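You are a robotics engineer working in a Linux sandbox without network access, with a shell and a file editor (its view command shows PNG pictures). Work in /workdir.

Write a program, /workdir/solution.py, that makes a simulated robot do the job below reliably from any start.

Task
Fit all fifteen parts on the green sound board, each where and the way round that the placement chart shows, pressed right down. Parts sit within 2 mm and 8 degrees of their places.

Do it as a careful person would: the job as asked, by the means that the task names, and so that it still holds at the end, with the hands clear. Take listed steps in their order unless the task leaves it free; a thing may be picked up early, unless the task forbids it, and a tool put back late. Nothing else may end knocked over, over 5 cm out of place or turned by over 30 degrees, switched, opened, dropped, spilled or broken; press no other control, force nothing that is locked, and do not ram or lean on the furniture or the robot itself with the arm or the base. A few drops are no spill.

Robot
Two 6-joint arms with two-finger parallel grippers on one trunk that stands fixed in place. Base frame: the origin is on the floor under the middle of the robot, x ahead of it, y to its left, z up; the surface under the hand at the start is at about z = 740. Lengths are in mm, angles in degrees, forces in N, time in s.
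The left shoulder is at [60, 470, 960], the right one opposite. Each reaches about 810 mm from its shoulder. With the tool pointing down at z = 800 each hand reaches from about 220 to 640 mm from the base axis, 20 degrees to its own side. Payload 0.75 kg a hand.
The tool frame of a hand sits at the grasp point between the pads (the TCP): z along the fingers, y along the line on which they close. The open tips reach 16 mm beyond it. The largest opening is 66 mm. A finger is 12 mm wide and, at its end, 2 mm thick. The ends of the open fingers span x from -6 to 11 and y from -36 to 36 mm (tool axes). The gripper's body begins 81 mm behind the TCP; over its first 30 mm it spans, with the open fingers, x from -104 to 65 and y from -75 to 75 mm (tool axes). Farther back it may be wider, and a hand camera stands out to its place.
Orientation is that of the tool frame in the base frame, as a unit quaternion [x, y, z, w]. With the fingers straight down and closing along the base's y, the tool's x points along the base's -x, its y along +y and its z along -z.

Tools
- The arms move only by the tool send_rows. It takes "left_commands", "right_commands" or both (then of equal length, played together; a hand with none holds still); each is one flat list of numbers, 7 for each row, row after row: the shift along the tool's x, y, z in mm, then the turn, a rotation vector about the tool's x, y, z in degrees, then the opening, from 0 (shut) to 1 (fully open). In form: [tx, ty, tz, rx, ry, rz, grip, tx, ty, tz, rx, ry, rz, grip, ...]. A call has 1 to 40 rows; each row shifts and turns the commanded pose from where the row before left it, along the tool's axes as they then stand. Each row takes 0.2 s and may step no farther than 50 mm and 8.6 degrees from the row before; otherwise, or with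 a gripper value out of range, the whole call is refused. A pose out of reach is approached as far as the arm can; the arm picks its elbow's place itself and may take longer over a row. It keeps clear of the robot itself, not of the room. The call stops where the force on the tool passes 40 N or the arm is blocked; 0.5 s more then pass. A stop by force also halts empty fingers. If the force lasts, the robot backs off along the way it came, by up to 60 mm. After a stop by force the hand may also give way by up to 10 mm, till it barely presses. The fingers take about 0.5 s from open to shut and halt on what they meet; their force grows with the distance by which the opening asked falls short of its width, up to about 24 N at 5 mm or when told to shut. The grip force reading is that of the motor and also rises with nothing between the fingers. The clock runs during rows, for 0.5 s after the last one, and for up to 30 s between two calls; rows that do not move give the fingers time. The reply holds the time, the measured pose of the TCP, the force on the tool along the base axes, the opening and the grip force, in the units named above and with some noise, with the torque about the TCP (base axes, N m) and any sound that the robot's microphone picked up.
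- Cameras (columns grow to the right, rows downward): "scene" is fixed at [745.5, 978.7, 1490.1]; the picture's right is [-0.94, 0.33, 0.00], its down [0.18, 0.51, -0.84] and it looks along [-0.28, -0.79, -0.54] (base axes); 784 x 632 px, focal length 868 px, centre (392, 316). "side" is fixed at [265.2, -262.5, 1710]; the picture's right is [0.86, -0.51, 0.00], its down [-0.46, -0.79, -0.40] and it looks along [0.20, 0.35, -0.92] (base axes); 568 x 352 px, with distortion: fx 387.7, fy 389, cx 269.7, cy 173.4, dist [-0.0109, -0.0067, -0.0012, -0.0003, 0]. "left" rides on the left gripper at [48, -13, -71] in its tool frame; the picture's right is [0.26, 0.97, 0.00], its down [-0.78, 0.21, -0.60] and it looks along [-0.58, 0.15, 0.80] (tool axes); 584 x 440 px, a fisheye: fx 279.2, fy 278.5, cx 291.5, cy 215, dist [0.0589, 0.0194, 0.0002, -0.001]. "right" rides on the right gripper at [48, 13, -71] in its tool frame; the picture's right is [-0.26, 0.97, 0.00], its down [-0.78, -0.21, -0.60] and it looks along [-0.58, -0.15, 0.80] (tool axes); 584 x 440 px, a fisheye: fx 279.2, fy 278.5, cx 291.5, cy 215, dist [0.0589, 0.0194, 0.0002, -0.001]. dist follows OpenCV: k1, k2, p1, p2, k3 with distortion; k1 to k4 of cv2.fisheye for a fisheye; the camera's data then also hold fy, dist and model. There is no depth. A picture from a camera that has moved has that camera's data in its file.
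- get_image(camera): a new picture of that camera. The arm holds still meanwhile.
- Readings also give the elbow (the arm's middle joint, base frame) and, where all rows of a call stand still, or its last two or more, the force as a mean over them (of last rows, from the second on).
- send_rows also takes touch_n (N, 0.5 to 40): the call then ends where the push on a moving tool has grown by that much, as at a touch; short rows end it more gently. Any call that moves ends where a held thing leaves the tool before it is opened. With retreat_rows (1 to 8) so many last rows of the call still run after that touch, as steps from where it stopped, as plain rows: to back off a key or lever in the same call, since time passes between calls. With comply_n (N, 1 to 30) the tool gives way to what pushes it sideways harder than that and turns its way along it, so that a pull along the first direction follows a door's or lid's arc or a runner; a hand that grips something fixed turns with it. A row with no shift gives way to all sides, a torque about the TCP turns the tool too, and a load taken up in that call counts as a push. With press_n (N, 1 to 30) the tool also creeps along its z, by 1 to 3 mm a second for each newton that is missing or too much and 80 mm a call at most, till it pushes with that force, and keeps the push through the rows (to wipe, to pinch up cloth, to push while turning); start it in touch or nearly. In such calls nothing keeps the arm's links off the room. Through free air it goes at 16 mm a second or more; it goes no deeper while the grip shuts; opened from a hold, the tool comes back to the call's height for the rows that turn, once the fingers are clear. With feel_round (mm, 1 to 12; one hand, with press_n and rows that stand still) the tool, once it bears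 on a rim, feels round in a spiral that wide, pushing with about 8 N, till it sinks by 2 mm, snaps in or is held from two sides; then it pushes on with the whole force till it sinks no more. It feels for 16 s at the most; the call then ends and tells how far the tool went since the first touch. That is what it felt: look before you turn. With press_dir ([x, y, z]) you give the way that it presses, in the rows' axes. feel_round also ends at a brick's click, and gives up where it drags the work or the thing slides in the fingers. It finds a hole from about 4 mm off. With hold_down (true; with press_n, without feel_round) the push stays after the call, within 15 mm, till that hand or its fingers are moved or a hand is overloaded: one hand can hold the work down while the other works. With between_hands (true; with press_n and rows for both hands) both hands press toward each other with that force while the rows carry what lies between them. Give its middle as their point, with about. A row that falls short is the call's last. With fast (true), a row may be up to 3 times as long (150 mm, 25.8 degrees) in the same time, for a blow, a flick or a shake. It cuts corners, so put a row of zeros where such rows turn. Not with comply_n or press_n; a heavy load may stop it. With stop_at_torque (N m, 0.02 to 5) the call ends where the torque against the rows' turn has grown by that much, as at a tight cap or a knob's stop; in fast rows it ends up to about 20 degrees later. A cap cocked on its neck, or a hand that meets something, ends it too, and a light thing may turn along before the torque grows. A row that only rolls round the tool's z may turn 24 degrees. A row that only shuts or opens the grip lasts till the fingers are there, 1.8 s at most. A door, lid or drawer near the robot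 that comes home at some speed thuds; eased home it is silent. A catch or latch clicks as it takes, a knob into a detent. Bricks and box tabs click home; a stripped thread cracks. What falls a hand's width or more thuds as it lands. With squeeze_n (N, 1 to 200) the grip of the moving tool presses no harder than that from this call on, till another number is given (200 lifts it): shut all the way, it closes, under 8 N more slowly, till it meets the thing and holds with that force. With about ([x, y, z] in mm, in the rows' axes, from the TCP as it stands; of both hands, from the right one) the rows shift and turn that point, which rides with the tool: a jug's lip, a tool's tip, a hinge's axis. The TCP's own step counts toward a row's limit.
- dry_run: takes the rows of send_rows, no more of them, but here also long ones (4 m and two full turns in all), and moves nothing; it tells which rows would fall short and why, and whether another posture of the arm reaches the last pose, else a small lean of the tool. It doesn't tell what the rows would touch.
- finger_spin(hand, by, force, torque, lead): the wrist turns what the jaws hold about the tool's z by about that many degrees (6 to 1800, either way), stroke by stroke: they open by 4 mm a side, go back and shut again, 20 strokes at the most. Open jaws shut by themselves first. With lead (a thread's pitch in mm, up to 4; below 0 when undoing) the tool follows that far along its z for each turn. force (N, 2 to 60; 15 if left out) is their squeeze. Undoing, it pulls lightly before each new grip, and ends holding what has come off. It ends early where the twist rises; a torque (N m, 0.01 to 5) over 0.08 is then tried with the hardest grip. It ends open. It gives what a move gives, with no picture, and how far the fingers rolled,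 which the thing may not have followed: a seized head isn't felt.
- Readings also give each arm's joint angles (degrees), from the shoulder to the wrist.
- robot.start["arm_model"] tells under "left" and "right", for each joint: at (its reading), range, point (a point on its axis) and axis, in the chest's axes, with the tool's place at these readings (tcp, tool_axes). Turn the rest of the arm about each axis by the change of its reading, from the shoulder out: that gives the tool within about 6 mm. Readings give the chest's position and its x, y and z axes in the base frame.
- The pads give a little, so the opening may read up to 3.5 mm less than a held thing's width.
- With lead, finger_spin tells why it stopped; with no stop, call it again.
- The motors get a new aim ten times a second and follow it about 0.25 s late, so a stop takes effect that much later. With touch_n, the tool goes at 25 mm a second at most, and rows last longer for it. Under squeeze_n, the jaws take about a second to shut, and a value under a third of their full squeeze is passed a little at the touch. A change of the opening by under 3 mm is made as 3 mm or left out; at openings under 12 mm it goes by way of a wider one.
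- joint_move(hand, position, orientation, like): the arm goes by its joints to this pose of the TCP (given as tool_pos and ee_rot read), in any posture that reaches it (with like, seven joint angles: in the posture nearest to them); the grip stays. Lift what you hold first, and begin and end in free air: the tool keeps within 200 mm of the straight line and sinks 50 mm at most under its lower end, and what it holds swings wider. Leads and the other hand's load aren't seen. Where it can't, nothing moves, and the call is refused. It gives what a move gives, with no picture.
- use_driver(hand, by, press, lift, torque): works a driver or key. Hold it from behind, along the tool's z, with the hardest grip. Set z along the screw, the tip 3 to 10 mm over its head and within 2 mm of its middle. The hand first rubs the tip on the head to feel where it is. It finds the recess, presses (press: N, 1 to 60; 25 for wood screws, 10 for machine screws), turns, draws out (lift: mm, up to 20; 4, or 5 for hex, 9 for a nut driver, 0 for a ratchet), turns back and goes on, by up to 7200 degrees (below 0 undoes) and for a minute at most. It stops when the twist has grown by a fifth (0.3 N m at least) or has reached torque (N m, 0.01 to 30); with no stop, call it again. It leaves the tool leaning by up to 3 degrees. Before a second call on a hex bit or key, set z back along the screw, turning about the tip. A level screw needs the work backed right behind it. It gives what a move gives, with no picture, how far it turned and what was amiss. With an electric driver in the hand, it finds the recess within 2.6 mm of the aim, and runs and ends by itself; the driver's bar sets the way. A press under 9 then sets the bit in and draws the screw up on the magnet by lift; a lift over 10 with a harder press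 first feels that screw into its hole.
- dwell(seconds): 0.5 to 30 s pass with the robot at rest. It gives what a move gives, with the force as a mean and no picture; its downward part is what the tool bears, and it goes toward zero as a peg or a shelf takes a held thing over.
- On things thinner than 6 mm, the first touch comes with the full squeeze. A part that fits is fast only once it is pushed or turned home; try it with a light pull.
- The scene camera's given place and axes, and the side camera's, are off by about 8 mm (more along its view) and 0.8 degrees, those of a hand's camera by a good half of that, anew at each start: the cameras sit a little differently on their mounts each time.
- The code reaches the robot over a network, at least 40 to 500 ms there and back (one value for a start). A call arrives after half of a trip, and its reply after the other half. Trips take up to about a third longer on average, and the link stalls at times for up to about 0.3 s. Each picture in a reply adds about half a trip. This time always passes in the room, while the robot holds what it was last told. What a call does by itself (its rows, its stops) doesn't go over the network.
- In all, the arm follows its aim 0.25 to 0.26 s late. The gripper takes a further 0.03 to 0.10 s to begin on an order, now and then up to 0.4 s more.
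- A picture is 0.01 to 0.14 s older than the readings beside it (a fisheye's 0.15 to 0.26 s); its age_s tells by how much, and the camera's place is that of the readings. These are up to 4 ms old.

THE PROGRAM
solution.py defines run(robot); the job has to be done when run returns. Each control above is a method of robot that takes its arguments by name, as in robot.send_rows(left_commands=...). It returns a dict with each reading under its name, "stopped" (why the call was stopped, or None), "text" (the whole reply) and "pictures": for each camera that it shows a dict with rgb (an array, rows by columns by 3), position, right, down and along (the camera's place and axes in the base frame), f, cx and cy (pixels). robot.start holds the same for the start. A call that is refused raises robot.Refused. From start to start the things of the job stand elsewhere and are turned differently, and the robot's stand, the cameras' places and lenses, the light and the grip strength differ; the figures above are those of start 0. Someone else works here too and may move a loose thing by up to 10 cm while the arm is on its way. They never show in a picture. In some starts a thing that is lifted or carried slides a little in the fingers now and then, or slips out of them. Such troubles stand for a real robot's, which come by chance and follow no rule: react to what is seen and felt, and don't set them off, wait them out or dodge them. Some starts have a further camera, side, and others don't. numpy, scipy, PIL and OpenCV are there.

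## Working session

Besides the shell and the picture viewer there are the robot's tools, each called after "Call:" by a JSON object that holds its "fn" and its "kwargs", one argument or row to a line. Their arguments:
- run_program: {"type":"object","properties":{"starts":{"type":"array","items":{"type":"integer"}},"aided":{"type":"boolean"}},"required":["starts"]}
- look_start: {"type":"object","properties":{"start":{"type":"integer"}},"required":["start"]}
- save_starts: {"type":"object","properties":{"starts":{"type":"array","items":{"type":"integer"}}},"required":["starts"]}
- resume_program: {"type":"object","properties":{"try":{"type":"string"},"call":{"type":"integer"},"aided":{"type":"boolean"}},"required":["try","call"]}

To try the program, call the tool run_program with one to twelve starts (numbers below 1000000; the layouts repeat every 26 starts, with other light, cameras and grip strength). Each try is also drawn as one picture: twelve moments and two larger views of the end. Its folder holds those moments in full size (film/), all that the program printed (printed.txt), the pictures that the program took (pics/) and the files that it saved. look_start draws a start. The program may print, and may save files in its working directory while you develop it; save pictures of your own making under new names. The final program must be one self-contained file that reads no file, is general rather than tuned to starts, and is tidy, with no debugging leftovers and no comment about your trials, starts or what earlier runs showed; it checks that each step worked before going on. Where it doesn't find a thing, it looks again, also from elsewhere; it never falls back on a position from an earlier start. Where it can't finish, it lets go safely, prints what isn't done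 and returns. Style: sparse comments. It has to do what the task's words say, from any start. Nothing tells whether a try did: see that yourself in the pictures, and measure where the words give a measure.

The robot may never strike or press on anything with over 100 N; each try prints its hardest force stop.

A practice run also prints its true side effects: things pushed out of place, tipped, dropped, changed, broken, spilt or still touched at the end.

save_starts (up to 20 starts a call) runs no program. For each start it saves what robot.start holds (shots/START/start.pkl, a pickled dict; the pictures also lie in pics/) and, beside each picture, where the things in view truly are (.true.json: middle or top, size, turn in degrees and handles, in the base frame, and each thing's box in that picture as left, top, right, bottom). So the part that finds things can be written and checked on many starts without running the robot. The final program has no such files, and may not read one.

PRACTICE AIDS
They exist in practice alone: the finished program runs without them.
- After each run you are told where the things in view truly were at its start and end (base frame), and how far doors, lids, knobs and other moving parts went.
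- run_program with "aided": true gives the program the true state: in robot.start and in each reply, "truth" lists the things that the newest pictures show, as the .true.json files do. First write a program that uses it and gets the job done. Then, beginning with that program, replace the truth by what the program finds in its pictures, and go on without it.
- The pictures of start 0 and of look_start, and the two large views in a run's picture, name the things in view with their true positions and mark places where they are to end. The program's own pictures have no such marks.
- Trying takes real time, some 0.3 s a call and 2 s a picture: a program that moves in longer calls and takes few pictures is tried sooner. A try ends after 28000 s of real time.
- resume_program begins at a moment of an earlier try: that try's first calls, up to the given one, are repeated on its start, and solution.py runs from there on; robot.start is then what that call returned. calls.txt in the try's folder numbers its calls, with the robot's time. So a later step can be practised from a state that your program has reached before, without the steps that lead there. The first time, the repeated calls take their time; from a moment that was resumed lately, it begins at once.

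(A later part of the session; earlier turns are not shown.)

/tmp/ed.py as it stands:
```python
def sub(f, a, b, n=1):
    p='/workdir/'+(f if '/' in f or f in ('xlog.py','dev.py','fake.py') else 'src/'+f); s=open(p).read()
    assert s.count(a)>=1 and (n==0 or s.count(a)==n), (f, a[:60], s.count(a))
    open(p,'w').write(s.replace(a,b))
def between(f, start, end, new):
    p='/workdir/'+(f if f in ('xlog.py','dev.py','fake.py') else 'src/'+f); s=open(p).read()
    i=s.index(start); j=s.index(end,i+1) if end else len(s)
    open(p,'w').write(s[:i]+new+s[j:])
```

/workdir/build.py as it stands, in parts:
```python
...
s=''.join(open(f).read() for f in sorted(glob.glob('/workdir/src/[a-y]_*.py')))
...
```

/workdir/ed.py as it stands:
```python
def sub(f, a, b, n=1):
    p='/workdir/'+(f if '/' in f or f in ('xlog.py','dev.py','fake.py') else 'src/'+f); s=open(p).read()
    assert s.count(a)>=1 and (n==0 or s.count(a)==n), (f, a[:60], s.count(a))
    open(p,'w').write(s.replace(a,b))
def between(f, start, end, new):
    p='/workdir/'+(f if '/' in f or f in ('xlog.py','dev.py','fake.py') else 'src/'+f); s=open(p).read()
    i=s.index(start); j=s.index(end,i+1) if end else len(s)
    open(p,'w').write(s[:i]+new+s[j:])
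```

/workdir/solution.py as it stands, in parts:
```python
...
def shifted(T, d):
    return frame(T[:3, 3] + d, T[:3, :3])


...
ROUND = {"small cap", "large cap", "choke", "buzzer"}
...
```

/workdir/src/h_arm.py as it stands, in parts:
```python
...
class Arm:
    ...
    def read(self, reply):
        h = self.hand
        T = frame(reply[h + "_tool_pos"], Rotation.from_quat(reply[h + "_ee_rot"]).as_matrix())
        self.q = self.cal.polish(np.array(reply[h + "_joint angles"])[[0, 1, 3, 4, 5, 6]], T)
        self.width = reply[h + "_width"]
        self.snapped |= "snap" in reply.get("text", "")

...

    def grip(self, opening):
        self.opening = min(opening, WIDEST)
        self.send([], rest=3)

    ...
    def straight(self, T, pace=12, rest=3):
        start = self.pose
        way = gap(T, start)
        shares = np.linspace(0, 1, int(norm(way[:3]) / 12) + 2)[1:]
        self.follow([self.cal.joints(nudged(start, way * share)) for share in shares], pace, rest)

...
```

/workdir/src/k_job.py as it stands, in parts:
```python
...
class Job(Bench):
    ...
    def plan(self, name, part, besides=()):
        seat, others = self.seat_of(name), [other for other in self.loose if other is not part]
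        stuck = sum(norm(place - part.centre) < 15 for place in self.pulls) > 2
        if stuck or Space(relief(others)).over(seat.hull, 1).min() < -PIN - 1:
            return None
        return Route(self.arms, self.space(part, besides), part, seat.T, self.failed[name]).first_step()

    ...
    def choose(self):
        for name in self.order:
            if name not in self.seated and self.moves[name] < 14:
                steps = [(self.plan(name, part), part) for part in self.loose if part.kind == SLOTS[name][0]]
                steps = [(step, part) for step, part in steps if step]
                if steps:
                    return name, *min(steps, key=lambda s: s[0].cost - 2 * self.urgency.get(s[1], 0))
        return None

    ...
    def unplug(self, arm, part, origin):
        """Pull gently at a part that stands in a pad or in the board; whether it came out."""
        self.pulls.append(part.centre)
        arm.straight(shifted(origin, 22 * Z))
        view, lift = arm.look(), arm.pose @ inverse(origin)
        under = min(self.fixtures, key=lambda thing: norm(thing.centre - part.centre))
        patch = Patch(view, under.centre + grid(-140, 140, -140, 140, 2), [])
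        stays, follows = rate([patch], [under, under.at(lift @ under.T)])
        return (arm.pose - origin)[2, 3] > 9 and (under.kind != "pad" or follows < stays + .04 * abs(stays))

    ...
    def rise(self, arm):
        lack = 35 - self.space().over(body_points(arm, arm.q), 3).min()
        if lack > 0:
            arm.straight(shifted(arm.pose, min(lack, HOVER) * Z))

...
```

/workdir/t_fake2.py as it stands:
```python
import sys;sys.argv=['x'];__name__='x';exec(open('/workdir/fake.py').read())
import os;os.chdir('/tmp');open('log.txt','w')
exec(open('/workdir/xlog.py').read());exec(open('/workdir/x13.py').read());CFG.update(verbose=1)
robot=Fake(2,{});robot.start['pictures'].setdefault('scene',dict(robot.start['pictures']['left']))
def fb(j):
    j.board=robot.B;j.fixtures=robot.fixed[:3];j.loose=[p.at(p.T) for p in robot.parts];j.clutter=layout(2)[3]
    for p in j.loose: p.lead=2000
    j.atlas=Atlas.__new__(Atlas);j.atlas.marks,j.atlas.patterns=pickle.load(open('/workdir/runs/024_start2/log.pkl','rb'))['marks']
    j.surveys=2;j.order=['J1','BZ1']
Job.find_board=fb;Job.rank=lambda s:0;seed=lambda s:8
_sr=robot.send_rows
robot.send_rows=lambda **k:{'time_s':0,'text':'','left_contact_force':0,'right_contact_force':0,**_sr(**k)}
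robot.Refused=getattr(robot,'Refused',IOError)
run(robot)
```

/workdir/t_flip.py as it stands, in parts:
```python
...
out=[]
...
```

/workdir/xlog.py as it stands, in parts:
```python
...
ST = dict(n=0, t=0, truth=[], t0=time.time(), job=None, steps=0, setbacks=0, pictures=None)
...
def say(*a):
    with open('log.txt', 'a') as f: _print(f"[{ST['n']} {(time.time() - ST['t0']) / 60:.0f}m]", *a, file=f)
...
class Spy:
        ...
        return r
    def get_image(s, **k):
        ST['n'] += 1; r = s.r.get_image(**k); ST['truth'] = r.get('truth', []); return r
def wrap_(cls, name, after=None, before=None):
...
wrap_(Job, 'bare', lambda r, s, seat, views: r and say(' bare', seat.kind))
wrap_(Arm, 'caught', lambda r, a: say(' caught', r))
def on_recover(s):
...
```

Call:
{"fn": "run_program", "kwargs": {
  "starts": [0,3,13,16],
  "aided": true
}}

```text
start 0: the program ran to its end; ended at 806 s after 360 calls; force stops 0; side effects: none; picture: runs/042_start0/film.png
truly, at the start (base frame, mm): buzzer middle [490.0, 264.0, 749.0], turned -2.0 degrees; power jack middle [636.0, -32.0, 745.0], turned 77.0 degrees; relay middle [332.0, -81.0, 748.0], turned 80.0 degrees; terminal block middle [557.0, 265.0, 746.0], turned 180.0 degrees; terminal block middle [473.0, 27.0, 758.0], turned -168.0 degrees; film capacitor middle [650.0, -228.0, 744.0], turned 150.0 degrees; choke coil middle [400.0, -265.0, 747.0], turned 159.0 degrees; volume control middle [622.0, 41.0, 747.0], turned -57.0 degrees; audio transformer middle [397.0, -166.0, 749.0], turned 146.0 degrees; small capacitor middle [606.0, 288.0, 746.0], turned 165.0 degrees; small capacitor middle [588.0, -306.0, 746.0], turned 51.0 degrees; voice module middle [588.0, -235.0, 762.0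], turned -90.0 degrees; large capacitor middle [377.0, 263.0, 749.0], turned 170.0 degrees; large capacitor middle [410.0, -49.0, 749.0], turned -45.0 degrees; amplifier module middle [340.0, -32.0, 747.0], turned -64.0 degrees; minus key middle [456.0, 400.0, 755.0], turned -109.0 degrees
truly, at the end (base frame, mm): buzzer middle [490.0, 264.0, 749.0], turned -2.0 degrees; power jack middle [636.0, -32.0, 745.0], turned 77.0 degrees; relay middle [332.0, -81.0, 748.0], turned 80.0 degrees; terminal block middle [557.0, 265.0, 746.0], turned 180.0 degrees; terminal block middle [473.0, 27.0, 758.0], turned -169.0 degrees; film capacitor middle [650.0, -228.0, 744.0], turned 150.0 degrees; choke coil middle [400.0, -265.0, 747.0], turned 159.0 degrees; volume control middle [622.0, 41.0, 747.0], turned -57.0 degrees; audio transformer middle [397.0, -166.0, 749.0], turned 146.0 degrees; small capacitor middle [606.0, 288.0, 746.0], turned 165.0 degrees; small capacitor middle [588.0, -306.0, 746.0], turned 51.0 degrees; voice module middle [588.0, -235.0, 762.0], turned -90.0 degrees; large capacitor middle [377.0, 263.0, 749.0], turned 170.0 degrees; large capacitor middle [410.0, -49.0, 749.0], turned -45.0 degrees; amplifier module middle [340.0, -32.0, 747.0], turned -64.0 degrees; pink parts tray middle [522.0, 170.0, 746.0], turned -90.0 degrees
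seated 0 steps 0 setbacks 0 18 min

start 3: the program ran to its end; ended at 473 s after 149 calls; force stops 12, the hardest at 40 N; side effects: none; picture: runs/042_start3/film.png
truly, at the start (base frame, mm): buzzer middle [427.0, -39.0, 748.0], turned 88.0 degrees; power jack middle [538.0, -336.0, 745.0], turned 169.0 degrees; relay middle [609.0, 91.0, 748.0], turned -162.0 degrees; terminal block middle [670.0, 217.0, 746.0], turned -69.0 degrees; terminal block middle [631.0, 292.0, 746.0], turned -94.0 degrees; film capacitor middle [479.0, -86.0, 758.0], turned -78.0 degrees; choke coil middle [347.0, -322.0, 747.0], turned -67.0 degrees; volume control middle [360.0, -80.0, 747.0], turned -120.0 degrees; audio transformer middle [299.0, -75.0, 749.0], turned 104.0 degrees; small capacitor middle [433.0, 298.0, 746.0], turned 101.0 degrees; small capacitor middle [611.0, -20.0, 746.0], turned -92.0 degrees; voice module middle [595.0, -234.0, 762.0], turned -91.0 degrees; large capacitor middle [321.0, -137.0, 749.0], turned 25.0 degrees; large capacitor middle [359.0, -22.0, 749.0], turned 172.0 degrees; amplifier module middle [364.0, 89.0, 747.0], turned 22.0 degrees; white parts tray middle [529.0, -208.0, 746.0], turned -91.0 degrees
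truly, at the end (base frame, mm): buzzer middle [427.0, -39.0, 748.0], turned 88.0 degrees; power jack middle [538.0, -336.0, 745.0], turned 169.0 degrees; relay middle [609.0, 91.0, 748.0], turned -162.0 degrees; terminal block middle [670.0, 217.0, 746.0], turned -69.0 degrees; terminal block middle [631.0, 292.0, 746.0], turned -94.0 degrees; film capacitor middle [479.0, -85.0, 758.0], turned -78.0 degrees; choke coil middle [347.0, -322.0, 747.0], turned -67.0 degrees; volume control middle [360.0, -80.0, 747.0], turned -120.0 degrees; audio transformer middle [299.0, -75.0, 749.0], turned 104.0 degrees; small capacitor middle [433.0, 298.0, 746.0], turned 101.0 degrees; small capacitor middle [611.0, -20.0, 746.0], turned -92.0 degrees; voice module middle [595.0, -234.0, 762.0], turned -91.0 degrees; large capacitor middle [321.0, -137.0, 749.0], turned 25.0 degrees; large capacitor middle [359.0, -22.0, 749.0], turned 172.0 degrees; amplifier module middle [364.0, 89.0, 747.0], turned 22.0 degrees; white parts tray middle [529.0, -208.0, 746.0], turned -91.0 degrees
seated 0 steps 0 setbacks 0 10 min

start 13: the program ran to its end; ended at 601 s after 188 calls; force stops 1, the hardest at 40 N; side effects: none; picture: runs/042_start13/film.png
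truly, at the start (base frame, mm): buzzer middle [644.0, 168.0, 749.0], turned 43.0 degrees; power jack middle [442.0, -236.0, 749.0], turned 155.0 degrees; relay middle [634.0, 48.0, 748.0], turned 129.0 degrees; terminal block middle [528.0, 332.0, 746.0], turned -22.0 degrees; terminal block middle [537.0, 130.0, 756.0], turned 87.0 degrees; film capacitor middle [304.0, 110.0, 744.0], turned -85.0 degrees; choke coil middle [320.0, 64.0, 747.0], turned -108.0 degrees; volume control middle [389.0, 64.0, 747.0], turned 90.0 degrees; audio transformer middle [595.0, -327.0, 749.0], turned 142.0 degrees; small capacitor middle [382.0, 14.0, 746.0], turned -100.0 degrees; small capacitor middle [408.0, -306.0, 746.0], turned -116.0 degrees; voice module middle [606.0, -239.0, 762.0], turned -91.0 degrees; large capacitor middle [484.0, 281.0, 749.0], turned -10.0 degrees; large capacitor middle [468.0, 69.0, 765.0], turned 172.0 degrees; amplifier module middle [326.0, -144.0, 747.0], turned -145.0 degrees; minus key middle [456.0, 400.0, 755.0], turned -109.0 degrees
truly, at the end (base frame, mm): buzzer middle [644.0, 168.0, 749.0], turned 43.0 degrees; power jack middle [442.0, -236.0, 749.0], turned 155.0 degrees; relay middle [634.0, 48.0, 748.0], turned 129.0 degrees; terminal block middle [528.0, 332.0, 746.0], turned -22.0 degrees; terminal block middle [537.0, 130.0, 756.0], turned 87.0 degrees; film capacitor middle [304.0, 110.0, 744.0], turned -85.0 degrees; choke coil middle [320.0, 64.0, 747.0], turned -108.0 degrees; volume control middle [389.0, 64.0, 747.0], turned 90.0 degrees; audio transformer middle [595.0, -327.0, 749.0], turned 142.0 degrees; small capacitor middle [382.0, 14.0, 746.0], turned -100.0 degrees; small capacitor middle [408.0,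 -306.0, 746.0], turned -116.0 degrees; voice module middle [606.0, -239.0, 762.0], turned -91.0 degrees; large capacitor middle [484.0, 281.0, 749.0], turned -10.0 degrees; large capacitor middle [469.0, 68.0, 770.0], turned 155.0 degrees; amplifier module middle [326.0, -144.0, 747.0], turned -145.0 degrees; pink parts tray middle [513.0, 161.0, 746.0], turned -93.0 degrees
seated 0 steps 0 setbacks 0 11 min

start 16: the program ran to its end; ended at 709 s after 302 calls; force stops 2, the hardest at 40 N; side effects: none; picture: runs/042_start16/film.png
truly, at the start (base frame, mm): buzzer middle [539.0, 305.0, 749.0], turned -172.0 degrees; power jack middle [397.0, -181.0, 745.0], turned -148.0 degrees; relay middle [629.0, -30.0, 748.0], turned -52.0 degrees; terminal block middle [409.0, 297.0, 746.0], turned -128.0 degrees; terminal block middle [385.0, -53.0, 746.0], turned 57.0 degrees; film capacitor middle [471.0, -74.0, 758.0], turned 74.0 degrees; choke coil middle [625.0, -184.0, 747.0], turned -86.0 degrees; volume control middle [347.0, 146.0, 747.0], turned 101.0 degrees; audio transformer middle [603.0, -137.0, 749.0], turned 33.0 degrees; small capacitor middle [409.0, 64.0, 746.0], turned -21.0 degrees; small capacitor middle [707.0, -282.0, 746.0], turned 136.0 degrees; voice module middle [588.0, -235.0, 762.0], turned -90.0 degrees; large capacitor middle [390.0, 23.0, 749.0], turned -163.0 degrees; large capacitor middle [573.0, -296.0, 749.0], turned -43.0 degrees; amplifier module middle [441.0, -315.0, 747.0], turned 120.0 degrees; minus key middle [456.0, 400.0, 755.0], turned -109.0 degrees
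truly, at the end (base frame, mm): buzzer middle [539.0, 305.0, 749.0], turned -172.0 degrees; power jack middle [397.0, -181.0, 745.0], turned -148.0 degrees; relay middle [629.0, -30.0, 748.0], turned -52.0 degrees; terminal block middle [409.0, 297.0, 746.0], turned -128.0 degrees; terminal block middle [385.0, -53.0, 746.0], turned 57.0 degrees; film capacitor middle [471.0, -52.0, 758.0], turned 74.0 degrees; choke coil middle [625.0, -184.0, 747.0], turned -86.0 degrees; volume control middle [347.0, 146.0, 747.0], turned 101.0 degrees; audio transformer middle [603.0, -137.0, 749.0], turned 33.0 degrees; small capacitor middle [409.0, 64.0, 746.0], turned -21.0 degrees; small capacitor middle [707.0, -282.0, 746.0], turned 136.0 degrees; voice module middle [588.0, -235.0, 762.0], turned -90.0 degrees; large capacitor middle [390.0, 23.0, 749.0], turned -163.0 degrees; large capacitor middle [573.0, -296.0, 749.0], turned -43.0 degrees; amplifier module middle [441.0, -315.0, 747.0], turned 120.0 degrees; white parts tray middle [522.0, -210.0, 746.0], turned -90.0 degrees
seated 0 steps 0 setbacks 0 11 min
```

```bash
cd /workdir; for r in 0 3 13 16; do echo $r; tail -n +3 runs/042_start$r/log.txt | cut -c1-400; done
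```

```text
0
[38 2m] terminal {'name': 'terminal block', 'centre': [473.0, 27.0, 758.0], 'size': [16.0, 12.0, 23.0], 'yaw': -168.0, 'tilt': 0, 'foot_top_z': [747.0, 770.0]} left 0.9014419710486961 lean 22.000000000000014 tip [0.  0.6 4.1] az 90
[51 3m] gripped 11.2 [(array([0., 0., 0.]), 0.0, 0, [747.0, 770.0])]
[54 3m] 2:6.0 0.5:5.4 [-3.1 -0.5 13.1] 11.2 24.0 [(array([0., 0., 0.]), 0.0, 0, [747.0, 770.0])]
[68 3m] gripped 11.5 [(array([0., 0., 0.]), -1.0, 0, [747.0, 770.0])]
[71 4m] 2:3.6 0.5:3.4 [4.  0.5 8.9] 11.2 24.0 [(array([0., 0., 0.]), 0.0, 0, [747.0, 770.0])]
[85 4m] gripped 11.5 [(array([0., 0., 0.]), 0.0, 0, [747.0, 770.0])]
[88 5m] 2:3.8 0.5:3.8 [2.5 0.5 9.9] 11.2 24.0 [(array([0., 0., 0.]), 0.0, 0, [747.0, 770.0])]
[100 5m]  lower [-0.4  1.  -1. ]
[103 5m] gripped 11.2 [(array([0., 0., 0.]), -1.0, 0, [747.0, 770.0])]
[106 5m] 2:3.6 0.5:3.0 [2.1 0.6 8.4] 11.2 24.0 [(array([0., 0., 0.]), 0.0, 0, [747.0, 770.0])]
[117 6m] gripped 11.5 [(array([0., 0., 0.]), -1.0, 0, [747.0, 770.0])]
[120 6m] 2:3.5 0.5:3.1 [2.1 0.4 8.4] 11.2 24.3 [(array([0., 0., 0.]), 0.0, 0, [747.0, 770.0])]
[129 6m]  lower [-1.   1.2 -2.1]
[132 7m] gripped 11.2 [(array([0., 0., 0.]), -1.0, 0, [747.0, 770.0])]
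[135 7m] 2:4.0 0.5:3.8 [4.8 0.6 9.8] 11.2 24.2 [(array([0., 0., 0.]), 0.0, 0, [747.0, 770.0])]
[147 7m] gripped 11.5 [(array([0., 0., 0.]), -1.0, 0, [747.0, 770.0])]
[150 8m] 2:4.8 0.5:3.7 [-1.1 -0.4 10.3] 10.8 24.3 [(array([0., 0., 0.]), 0.0, 0, [747.0, 770.0])]
[163 8m] gripped 11.2 [(array([0., 0., 0.]), -1.0, 0, [747.0, 770.0])]
[166 9m] 2:5.0 0.5:3.4 [-0.8 -0.   8.9] 11.2 24.2 [(array([0., 0., 0.]), 0.0, 0, [747.0, 770.0])]
[179 9m] gripped 11.2 [(array([0., 0., 0.]), -1.0, 0, [747.0, 770.0])]
[182 10m] 2:3.8 0.5:3.1 [3.4 0.6 8.5] 11.2 23.5 [(array([0., 0., 0.]), 0.0, 0, [747.0, 770.0])]
[194 10m] gripped 11.2 [(array([0., 0., 0.]), -1.0, 0, [747.0, 770.0])]
[197 11m] 2:3.4 0.5:3.0 [2.3 0.3 8.4] 11.2 24.0 [(array([0., 0., 0.]), 0.0, 0, [747.0, 770.0])]
[209 11m] gripped 11.2 [(array([0., 0., 0.]), -1.0, 0, [747.0, 770.0])]
[213 12m] 2:3.0 0.5:2.2 -1:0.9 [1.6 0.6 7.2] 11.2 24.0 [(array([0., 0., 0.]), 0.0, 0, [747.0, 770.0])]
[226 12m] gripped 11.2 [(array([0., 0., 0.]), 0.0, 0, [747.0, 770.0])]
[229 13m] 2:4.0 0.5:3.7 [2.5 0.6 9.3] 11.2 23.5 [(array([0., 0., 0.]), 0.0, 0, [747.0, 770.0])]
[241 13m] gripped 11.2 [(array([0., 0., 0.]), -1.0, 0, [747.0, 770.0])]
[244 14m] 2:3.9 0.5:3.3 [2.6 0.6 9.1] 11.2 24.5 [(array([0., 0., 0.]), 0.0, 0, [747.0, 770.0])]
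[254 14m]  lower [-0.6  1.9 -1.8]
[257 14m] gripped 11.2 [(array([0., 0., 0.]), -1.0, 0, [747.0, 770.0])]
[260 14m] 2:4.6 0.5:4.0 [ 1.4  0.  10.7] 11.2 23.5 [(array([0., 0., 0.]), 0.0, 0, [747.0, 770.0])]
[268 15m]  lower [-1.3  0.8 -0.7]
[271 15m] gripped 11.5 [(array([0., 0., 0.]), 0.0, 0, [747.0, 770.0])]
[274 15m] 2:4.5 0.5:3.4 [2.  0.2 9.9] 11.2 23.7 [(array([0., 0., 0.]), 0.0, 0, [747.0, 770.0])]
[287 16m] gripped 11.5 [(array([0., 0., 0.]), -1.0, 0, [747.0, 770.0])]
[290 16m] 2:3.0 0.5:2.5 [3.4 0.8 7. ] 11.2 23.9 [(array([0., 0., 0.]), 0.0, 0, [747.0, 770.0])]
[300 17m] gripped 11.2 [(array([0., 0., 0.]), -1.0, 0, [747.0, 770.0])]
[303 17m] 2:4.1 0.5:3.3 [2.6 0.4 9.3] 11.2 24.4 [(array([0., 0., 0.]), 0.0, 0, [747.0, 770.0])]
[316 17m] gripped 11.5 [(array([0., 0., 0.]), -1.0, 0, [747.0, 770.0])]
[319 18m] 2:5.1 0.5:4.3 [ 1.7  0.6 11.3] 10.8 24.1 [(array([0., 0., 0.]), 0.0, 0, [747.0, 770.0])]
[323 18m] [(array([0., 0., 0.]), -1.0, 0, [747.0, 770.0])]
[323 18m] stopped early
[323 18m] end; seated 0
3
[39 2m] film cap {'name': 'film capacitor', 'centre': [479.0, -86.0, 758.0], 'size': [19.0, 9.0, 23.0], 'yaw': -78.0, 'tilt': 0, 'foot_top_z': [747.0, 770.0]} right 0.7768154377964975 lean 22.000000000000014 tip [0.  0.6 4.1] az 90
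[57 3m] gripped 8.6 [(array([0., 0., 0.]), 0.0, 0, [747.0, 770.0])]
[73 5m] the right arm stopped: stopped in row 3 (right hand): the force on the tool passed its lim [(array([0., 1., 0.]), 0.0, 0, [747.0, 770.0])]
[84 6m]  lower [-1.2 -0.  -1.1]
[87 6m] gripped 8.3 [(array([0., 1., 0.]), 0.0, 0, [747.0, 770.0])]
[109 10m] 4.5:-0.2 5.5:-0.3 6.5:-0.2 7.5:0.3 7.5:-0.0 8.5:-0.0 9.5:-0.7 10.5:0.0 11.5:0.2 12.5:1.2 11:-1.0 12:0.2 13:-0.1 14:-0.0 15:-0.2 16:0.0 17:-0.1 18:0.0 19:-0.0 20:0.1 21:0.0 [-1.3  6.7  0. ] 8.6 32.5 [(array([0., 1., 0.]), 0.0, 0, [747.0, 770.0])]
[111 10m] the right arm stopped: stopped in row 5 (right hand): the force on the tool passed its lim [(array([0., 1., 0.]), 0.0, 0, [747.0, 770.0])]
[114 10m] [(array([0., 1., 0.]), 0.0, 0, [747.0, 770.0])]
[114 10m] stopped early
[114 10m] end; seated 0
13
[39 2m] large cap {'name': 'large capacitor', 'centre': [468.0, 69.0, 765.0], 'size': [18.0, 18.0, 37.0], 'yaw': 172.0, 'tilt': 0, 'foot_top_z': [747.0, 784.0]} left 1.1970345308898915 lean 22.000000000000014 tip [2.2 0.  6.6] az 0
[48 3m]  lower [ 0.5 -0.9  0.4]
[50 3m] the left arm stopped: stopped in row 1 (left hand): the force on the tool passed its limit [(array([0., 0., 0.]), -3.0, 0, [747.0, 784.0])]
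[59 3m]  lower [-1.1  0.9 -0.2]
[62 3m] gripped 16.9 [(array([0., 0., 0.]), -10.0, 0, [747.0, 784.0])]
[64 3m] 2:6.9 [-0.2 -1.8  7.8] 16.9 31.2 [(array([0., 0., 0.]), -9.0, 0, [747.0, 784.0])]
[75 3m]  lower [-0.2 -1.   0.4]
[78 3m] gripped 16.6 [(array([0., 0., 0.]), -9.0, 1, [747.0, 784.0])]
[90 5m] 2:0.9 0.5:1.1 -1:0.4 -1:0.6 -1:0.6 -1:0.8 -2.5:-0.0 -1.5:0.5 -1.5:0.3 -1.5:0.5 -1.5:0.5 [ 0.  -0.   7.3] 16.6 31.5 [(array([0., 0., 1.]), -9.0, 1, [747.0, 784.0])]
[98 5m]  lower [-1.4  0.1 -0.1]
[101 6m] gripped 16.4 [(array([0., 0., 1.]), -9.0, 1, [747.0, 784.0])]
[109 7m] 2:1.4 0.5:1.0 -1:1.4 -2.5:0.6 -4:0.8 -5.5:0.1 -4.5:0.5 [-0.   8.4  7.3] 15.8 31.1 [(array([0., 0., 1.]), -9.0, 1, [748.0, 785.0])]
[120 7m] gripped 16.6 [(array([0., 0., 2.]), -9.0, 1, [748.0, 785.0])]
[129 9m] 2:1.5 0.5:0.7 -1:1.2 -2.5:1.2 -4:0.2 -3:0.8 -4.5:0.2 -3.5:1.0 [0.1 2.4 8. ] 16.6 30.9 [(array([0., 0., 2.]), -10.0, 1, [749.0, 786.0])]
[140 9m] gripped 16.6 [(array([0., 0., 2.]), -10.0, 1, [749.0, 786.0])]
[149 11m] 2:0.9 0.5:1.4 -1:1.1 -2.5:1.0 -4:0.1 -3:0.9 -4.5:-0.1 -3.5:0.8 [0.6 4.1 6.6] 16.6 31.1 [(array([1., 1., 4.]), -13.0, 5, [750.0, 789.0])]
[153 11m] [(array([ 1., -1.,  5.]), -17.0, 4, [751.0, 789.0])]
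[153 11m] stopped early
[153 11m] end; seated 0
16
[38 2m] film cap {'name': 'film capacitor', 'centre': [471.0, -74.0, 758.0], 'size': [19.0, 9.0, 23.0], 'yaw': 74.0, 'tilt': 0, 'foot_top_z': [746.0, 769.0]} right 0.7768154377964975 lean 22.000000000000014 tip [-0.  -0.6  4.1] az 270
[50 3m] gripped 9.0 [(array([0., 0., 0.]), 1.0, 0, [747.0, 770.0])]
[54 3m] the right arm stopped: stopped in row 3 (right hand): the force on the tool passed its lim [(array([0., 4., 0.]), 0.0, 0, [747.0, 770.0])]
[65 3m] gripped 8.8 [(array([0., 4., 0.]), 1.0, 0, [747.0, 770.0])]
[70 4m] 2:2.5 0.5:0.8 -1:0.6 -1:0.9 [-1.8  1.   7.1] 8.8 27.4 [(array([ 0., 11.,  0.]), 0.0, 0, [747.0, 770.0])]
[84 5m] gripped 8.8 [(array([ 0., 12.,  0.]), 0.0, 0, [747.0, 770.0])]
[93 6m] the right arm stopped: stopped in row 1 (right hand): the held thing left the tool; the co [(array([ 0., 21.,  0.]), 0.0, 0, [747.0, 770.0])]
[104 6m] gripped 0.0 [(array([ 0., 21.,  0.]), 0.0, 0, [747.0, 770.0])]
[107 6m] 2:3.5 0.5:1.7 [ 3.2  4.2 10.3] 0.0 21.4 [(array([ 0., 21.,  0.]), 0.0, 0, [747.0, 770.0])]
[115 6m]  lower [ 0.4 -1.4 -0.2]
[118 6m] gripped 0.0 [(array([ 0., 21.,  0.]), 0.0, 0, [747.0, 770.0])]
[120 7m] 2:3.7 [5.4 2.9 8.8] 0.0 21.4 [(array([ 0., 21.,  0.]), 0.0, 0, [747.0, 770.0])]
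[131 7m] gripped 0.0 [(array([ 0., 21.,  0.]), 0.0, 0, [747.0, 770.0])]
[133 7m] 2:2.9 [5.3 3.3 7.2] 0.0 21.6 [(array([ 0., 21.,  0.]), 0.0, 0, [747.0, 770.0])]
[149 7m] gripped 0.0 [(array([ 0., 21.,  0.]), 0.0, 0, [747.0, 770.0])]
[152 8m] 2:3.0 0.5:2.3 [ 3.1  2.9 11. ] 0.0 21.3 [(array([ 0., 21.,  0.]), 0.0, 0, [747.0, 770.0])]
[165 8m] gripped 0.0 [(array([ 0., 21.,  0.]), 0.0, 0, [747.0, 770.0])]
[167 8m] 2:3.2 [5.  4.9 8.5] 0.0 22.1 [(array([ 0., 21.,  0.]), 0.0, 0, [747.0, 770.0])]
[182 8m] gripped 0.0 [(array([ 0., 21.,  0.]), 0.0, 0, [747.0, 770.0])]
[184 8m] 2:3.5 [4.  3.1 7.4] 0.0 21.3 [(array([ 0., 21.,  0.]), 0.0, 0, [747.0, 770.0])]
[198 9m] gripped 0.0 [(array([ 0., 21.,  0.]), 0.0, 0, [747.0, 770.0])]
[202 9m] 2:2.6 0.5:1.6 -1:1.9 [-1.4  0.6  7.8] 0.0 21.7 [(array([ 0., 21.,  0.]), 0.0, 0, [747.0, 770.0])]
[213 9m] gripped 0.0 [(array([ 0., 21.,  0.]), 0.0, 0, [747.0, 770.0])]
[217 10m] 2:3.1 0.5:1.3 -1:1.4 [1.4 2.3 7.5] 0.0 21.0 [(array([ 0., 21.,  0.]), 0.0, 0, [747.0, 770.0])]
[229 10m] gripped 0.0 [(array([ 0., 21.,  0.]), 0.0, 0, [747.0, 770.0])]
[234 10m] 2:2.7 0.5:1.9 -1:1.6 -2.5:0.6 [-1.3 -2.3  7. ] 0.0 21.3 [(array([ 0., 21.,  0.]), 0.0, 0, [747.0, 770.0])]
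[246 11m] gripped 0.0 [(array([ 0., 21.,  0.]), 0.0, 0, [747.0, 770.0])]
[248 11m] 2:2.7 [3.5 5.3 9.4] 0.0 21.1 [(array([ 0., 21.,  0.]), 0.0, 0, [747.0, 770.0])]
[263 11m] gripped 0.0 [(array([ 0., 22.,  0.]), 0.0, 0, [747.0, 770.0])]
[265 11m] 2:3.7 [3.7 4.6 8. ] 0.0 21.1 [(array([ 0., 22.,  0.]), 0.0, 0, [747.0, 770.0])]
[269 11m] [(array([ 0., 22.,  0.]), 0.0, 0, [747.0, 770.0])]
[269 11m] stopped early
[269 11m] end; seated 0
```

```bash
cd /workdir && export OMP_NUM_THREADS=1
python - <<'E'
exec(open('/workdir/ed.py').read())
sub('h_arm.py','''    def grip(self, opening):
''','''    def wait(self, seconds):
        self.read(self.robot.dwell(seconds=seconds))

    def grip(self, opening):
''')
sub('k_job.py','''        """Pull gently at a part that stands in a pad or in the board; whether it came out."""
        self.pulls.append(part.centre)
        arm.straight(shifted(origin, 22 * Z))
''','''        """Pull gently and patiently at a part that stands in a pad or in the board; whether it came out."""
        self.pulls.append(part.centre)
        arm.straight(shifted(origin, 22 * Z))
        for _ in range(20):
            if (arm.pose - origin)[2, 3] > 9:
                break
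            arm.wait(20)
''')
sub('k_job.py','for place in self.pulls) > 2\n','for place in self.pulls) > (9 if part.kind in ROUND else 2)\n')
sub('k_job.py','self.moves[name] < 14','self.moves[name] < 18')
sub('xlog.py','''    def get_image(s, **k):''','''    def dwell(s, **k):
        ST['n'] += 1; return s.r.dwell(**k)
    def get_image(s, **k):''')
sub('xlog.py',"wrap_(Arm, 'caught',","wrap_(Job, 'unplug', lambda r, s, arm, part, origin: say(' unplug', r, (arm.pose - origin)[:3, 3], arm.width))\nwrap_(Arm, 'caught',")
E
timeout 170 python t_fake2.py 2>&1 | tail -3; grep -c LOGBUG /tmp/log.txt; grep "unplug\|Traceb" /tmp/log.txt; tail -2 /tmp/log.txt | cut -c1-150; python build.py "dict(steps=75,setbacks=22,verbose=1,minutes=118)" && python -m py_compile solution.py
```

```text
seated 2 steps 5 setbacks 1 2 min
0
[151 1m]  unplug True [-0.3 -0.  22.1] 15.350003063421141
[243 2m] !! Not fitted: U1 (amplifier), C1 (large cap), C2 (large cap), T1 (transformer), U2 (voice module), K1 (relay), L1 (choke), C3 (small cap), C
[243 2m] end; seated 2
```

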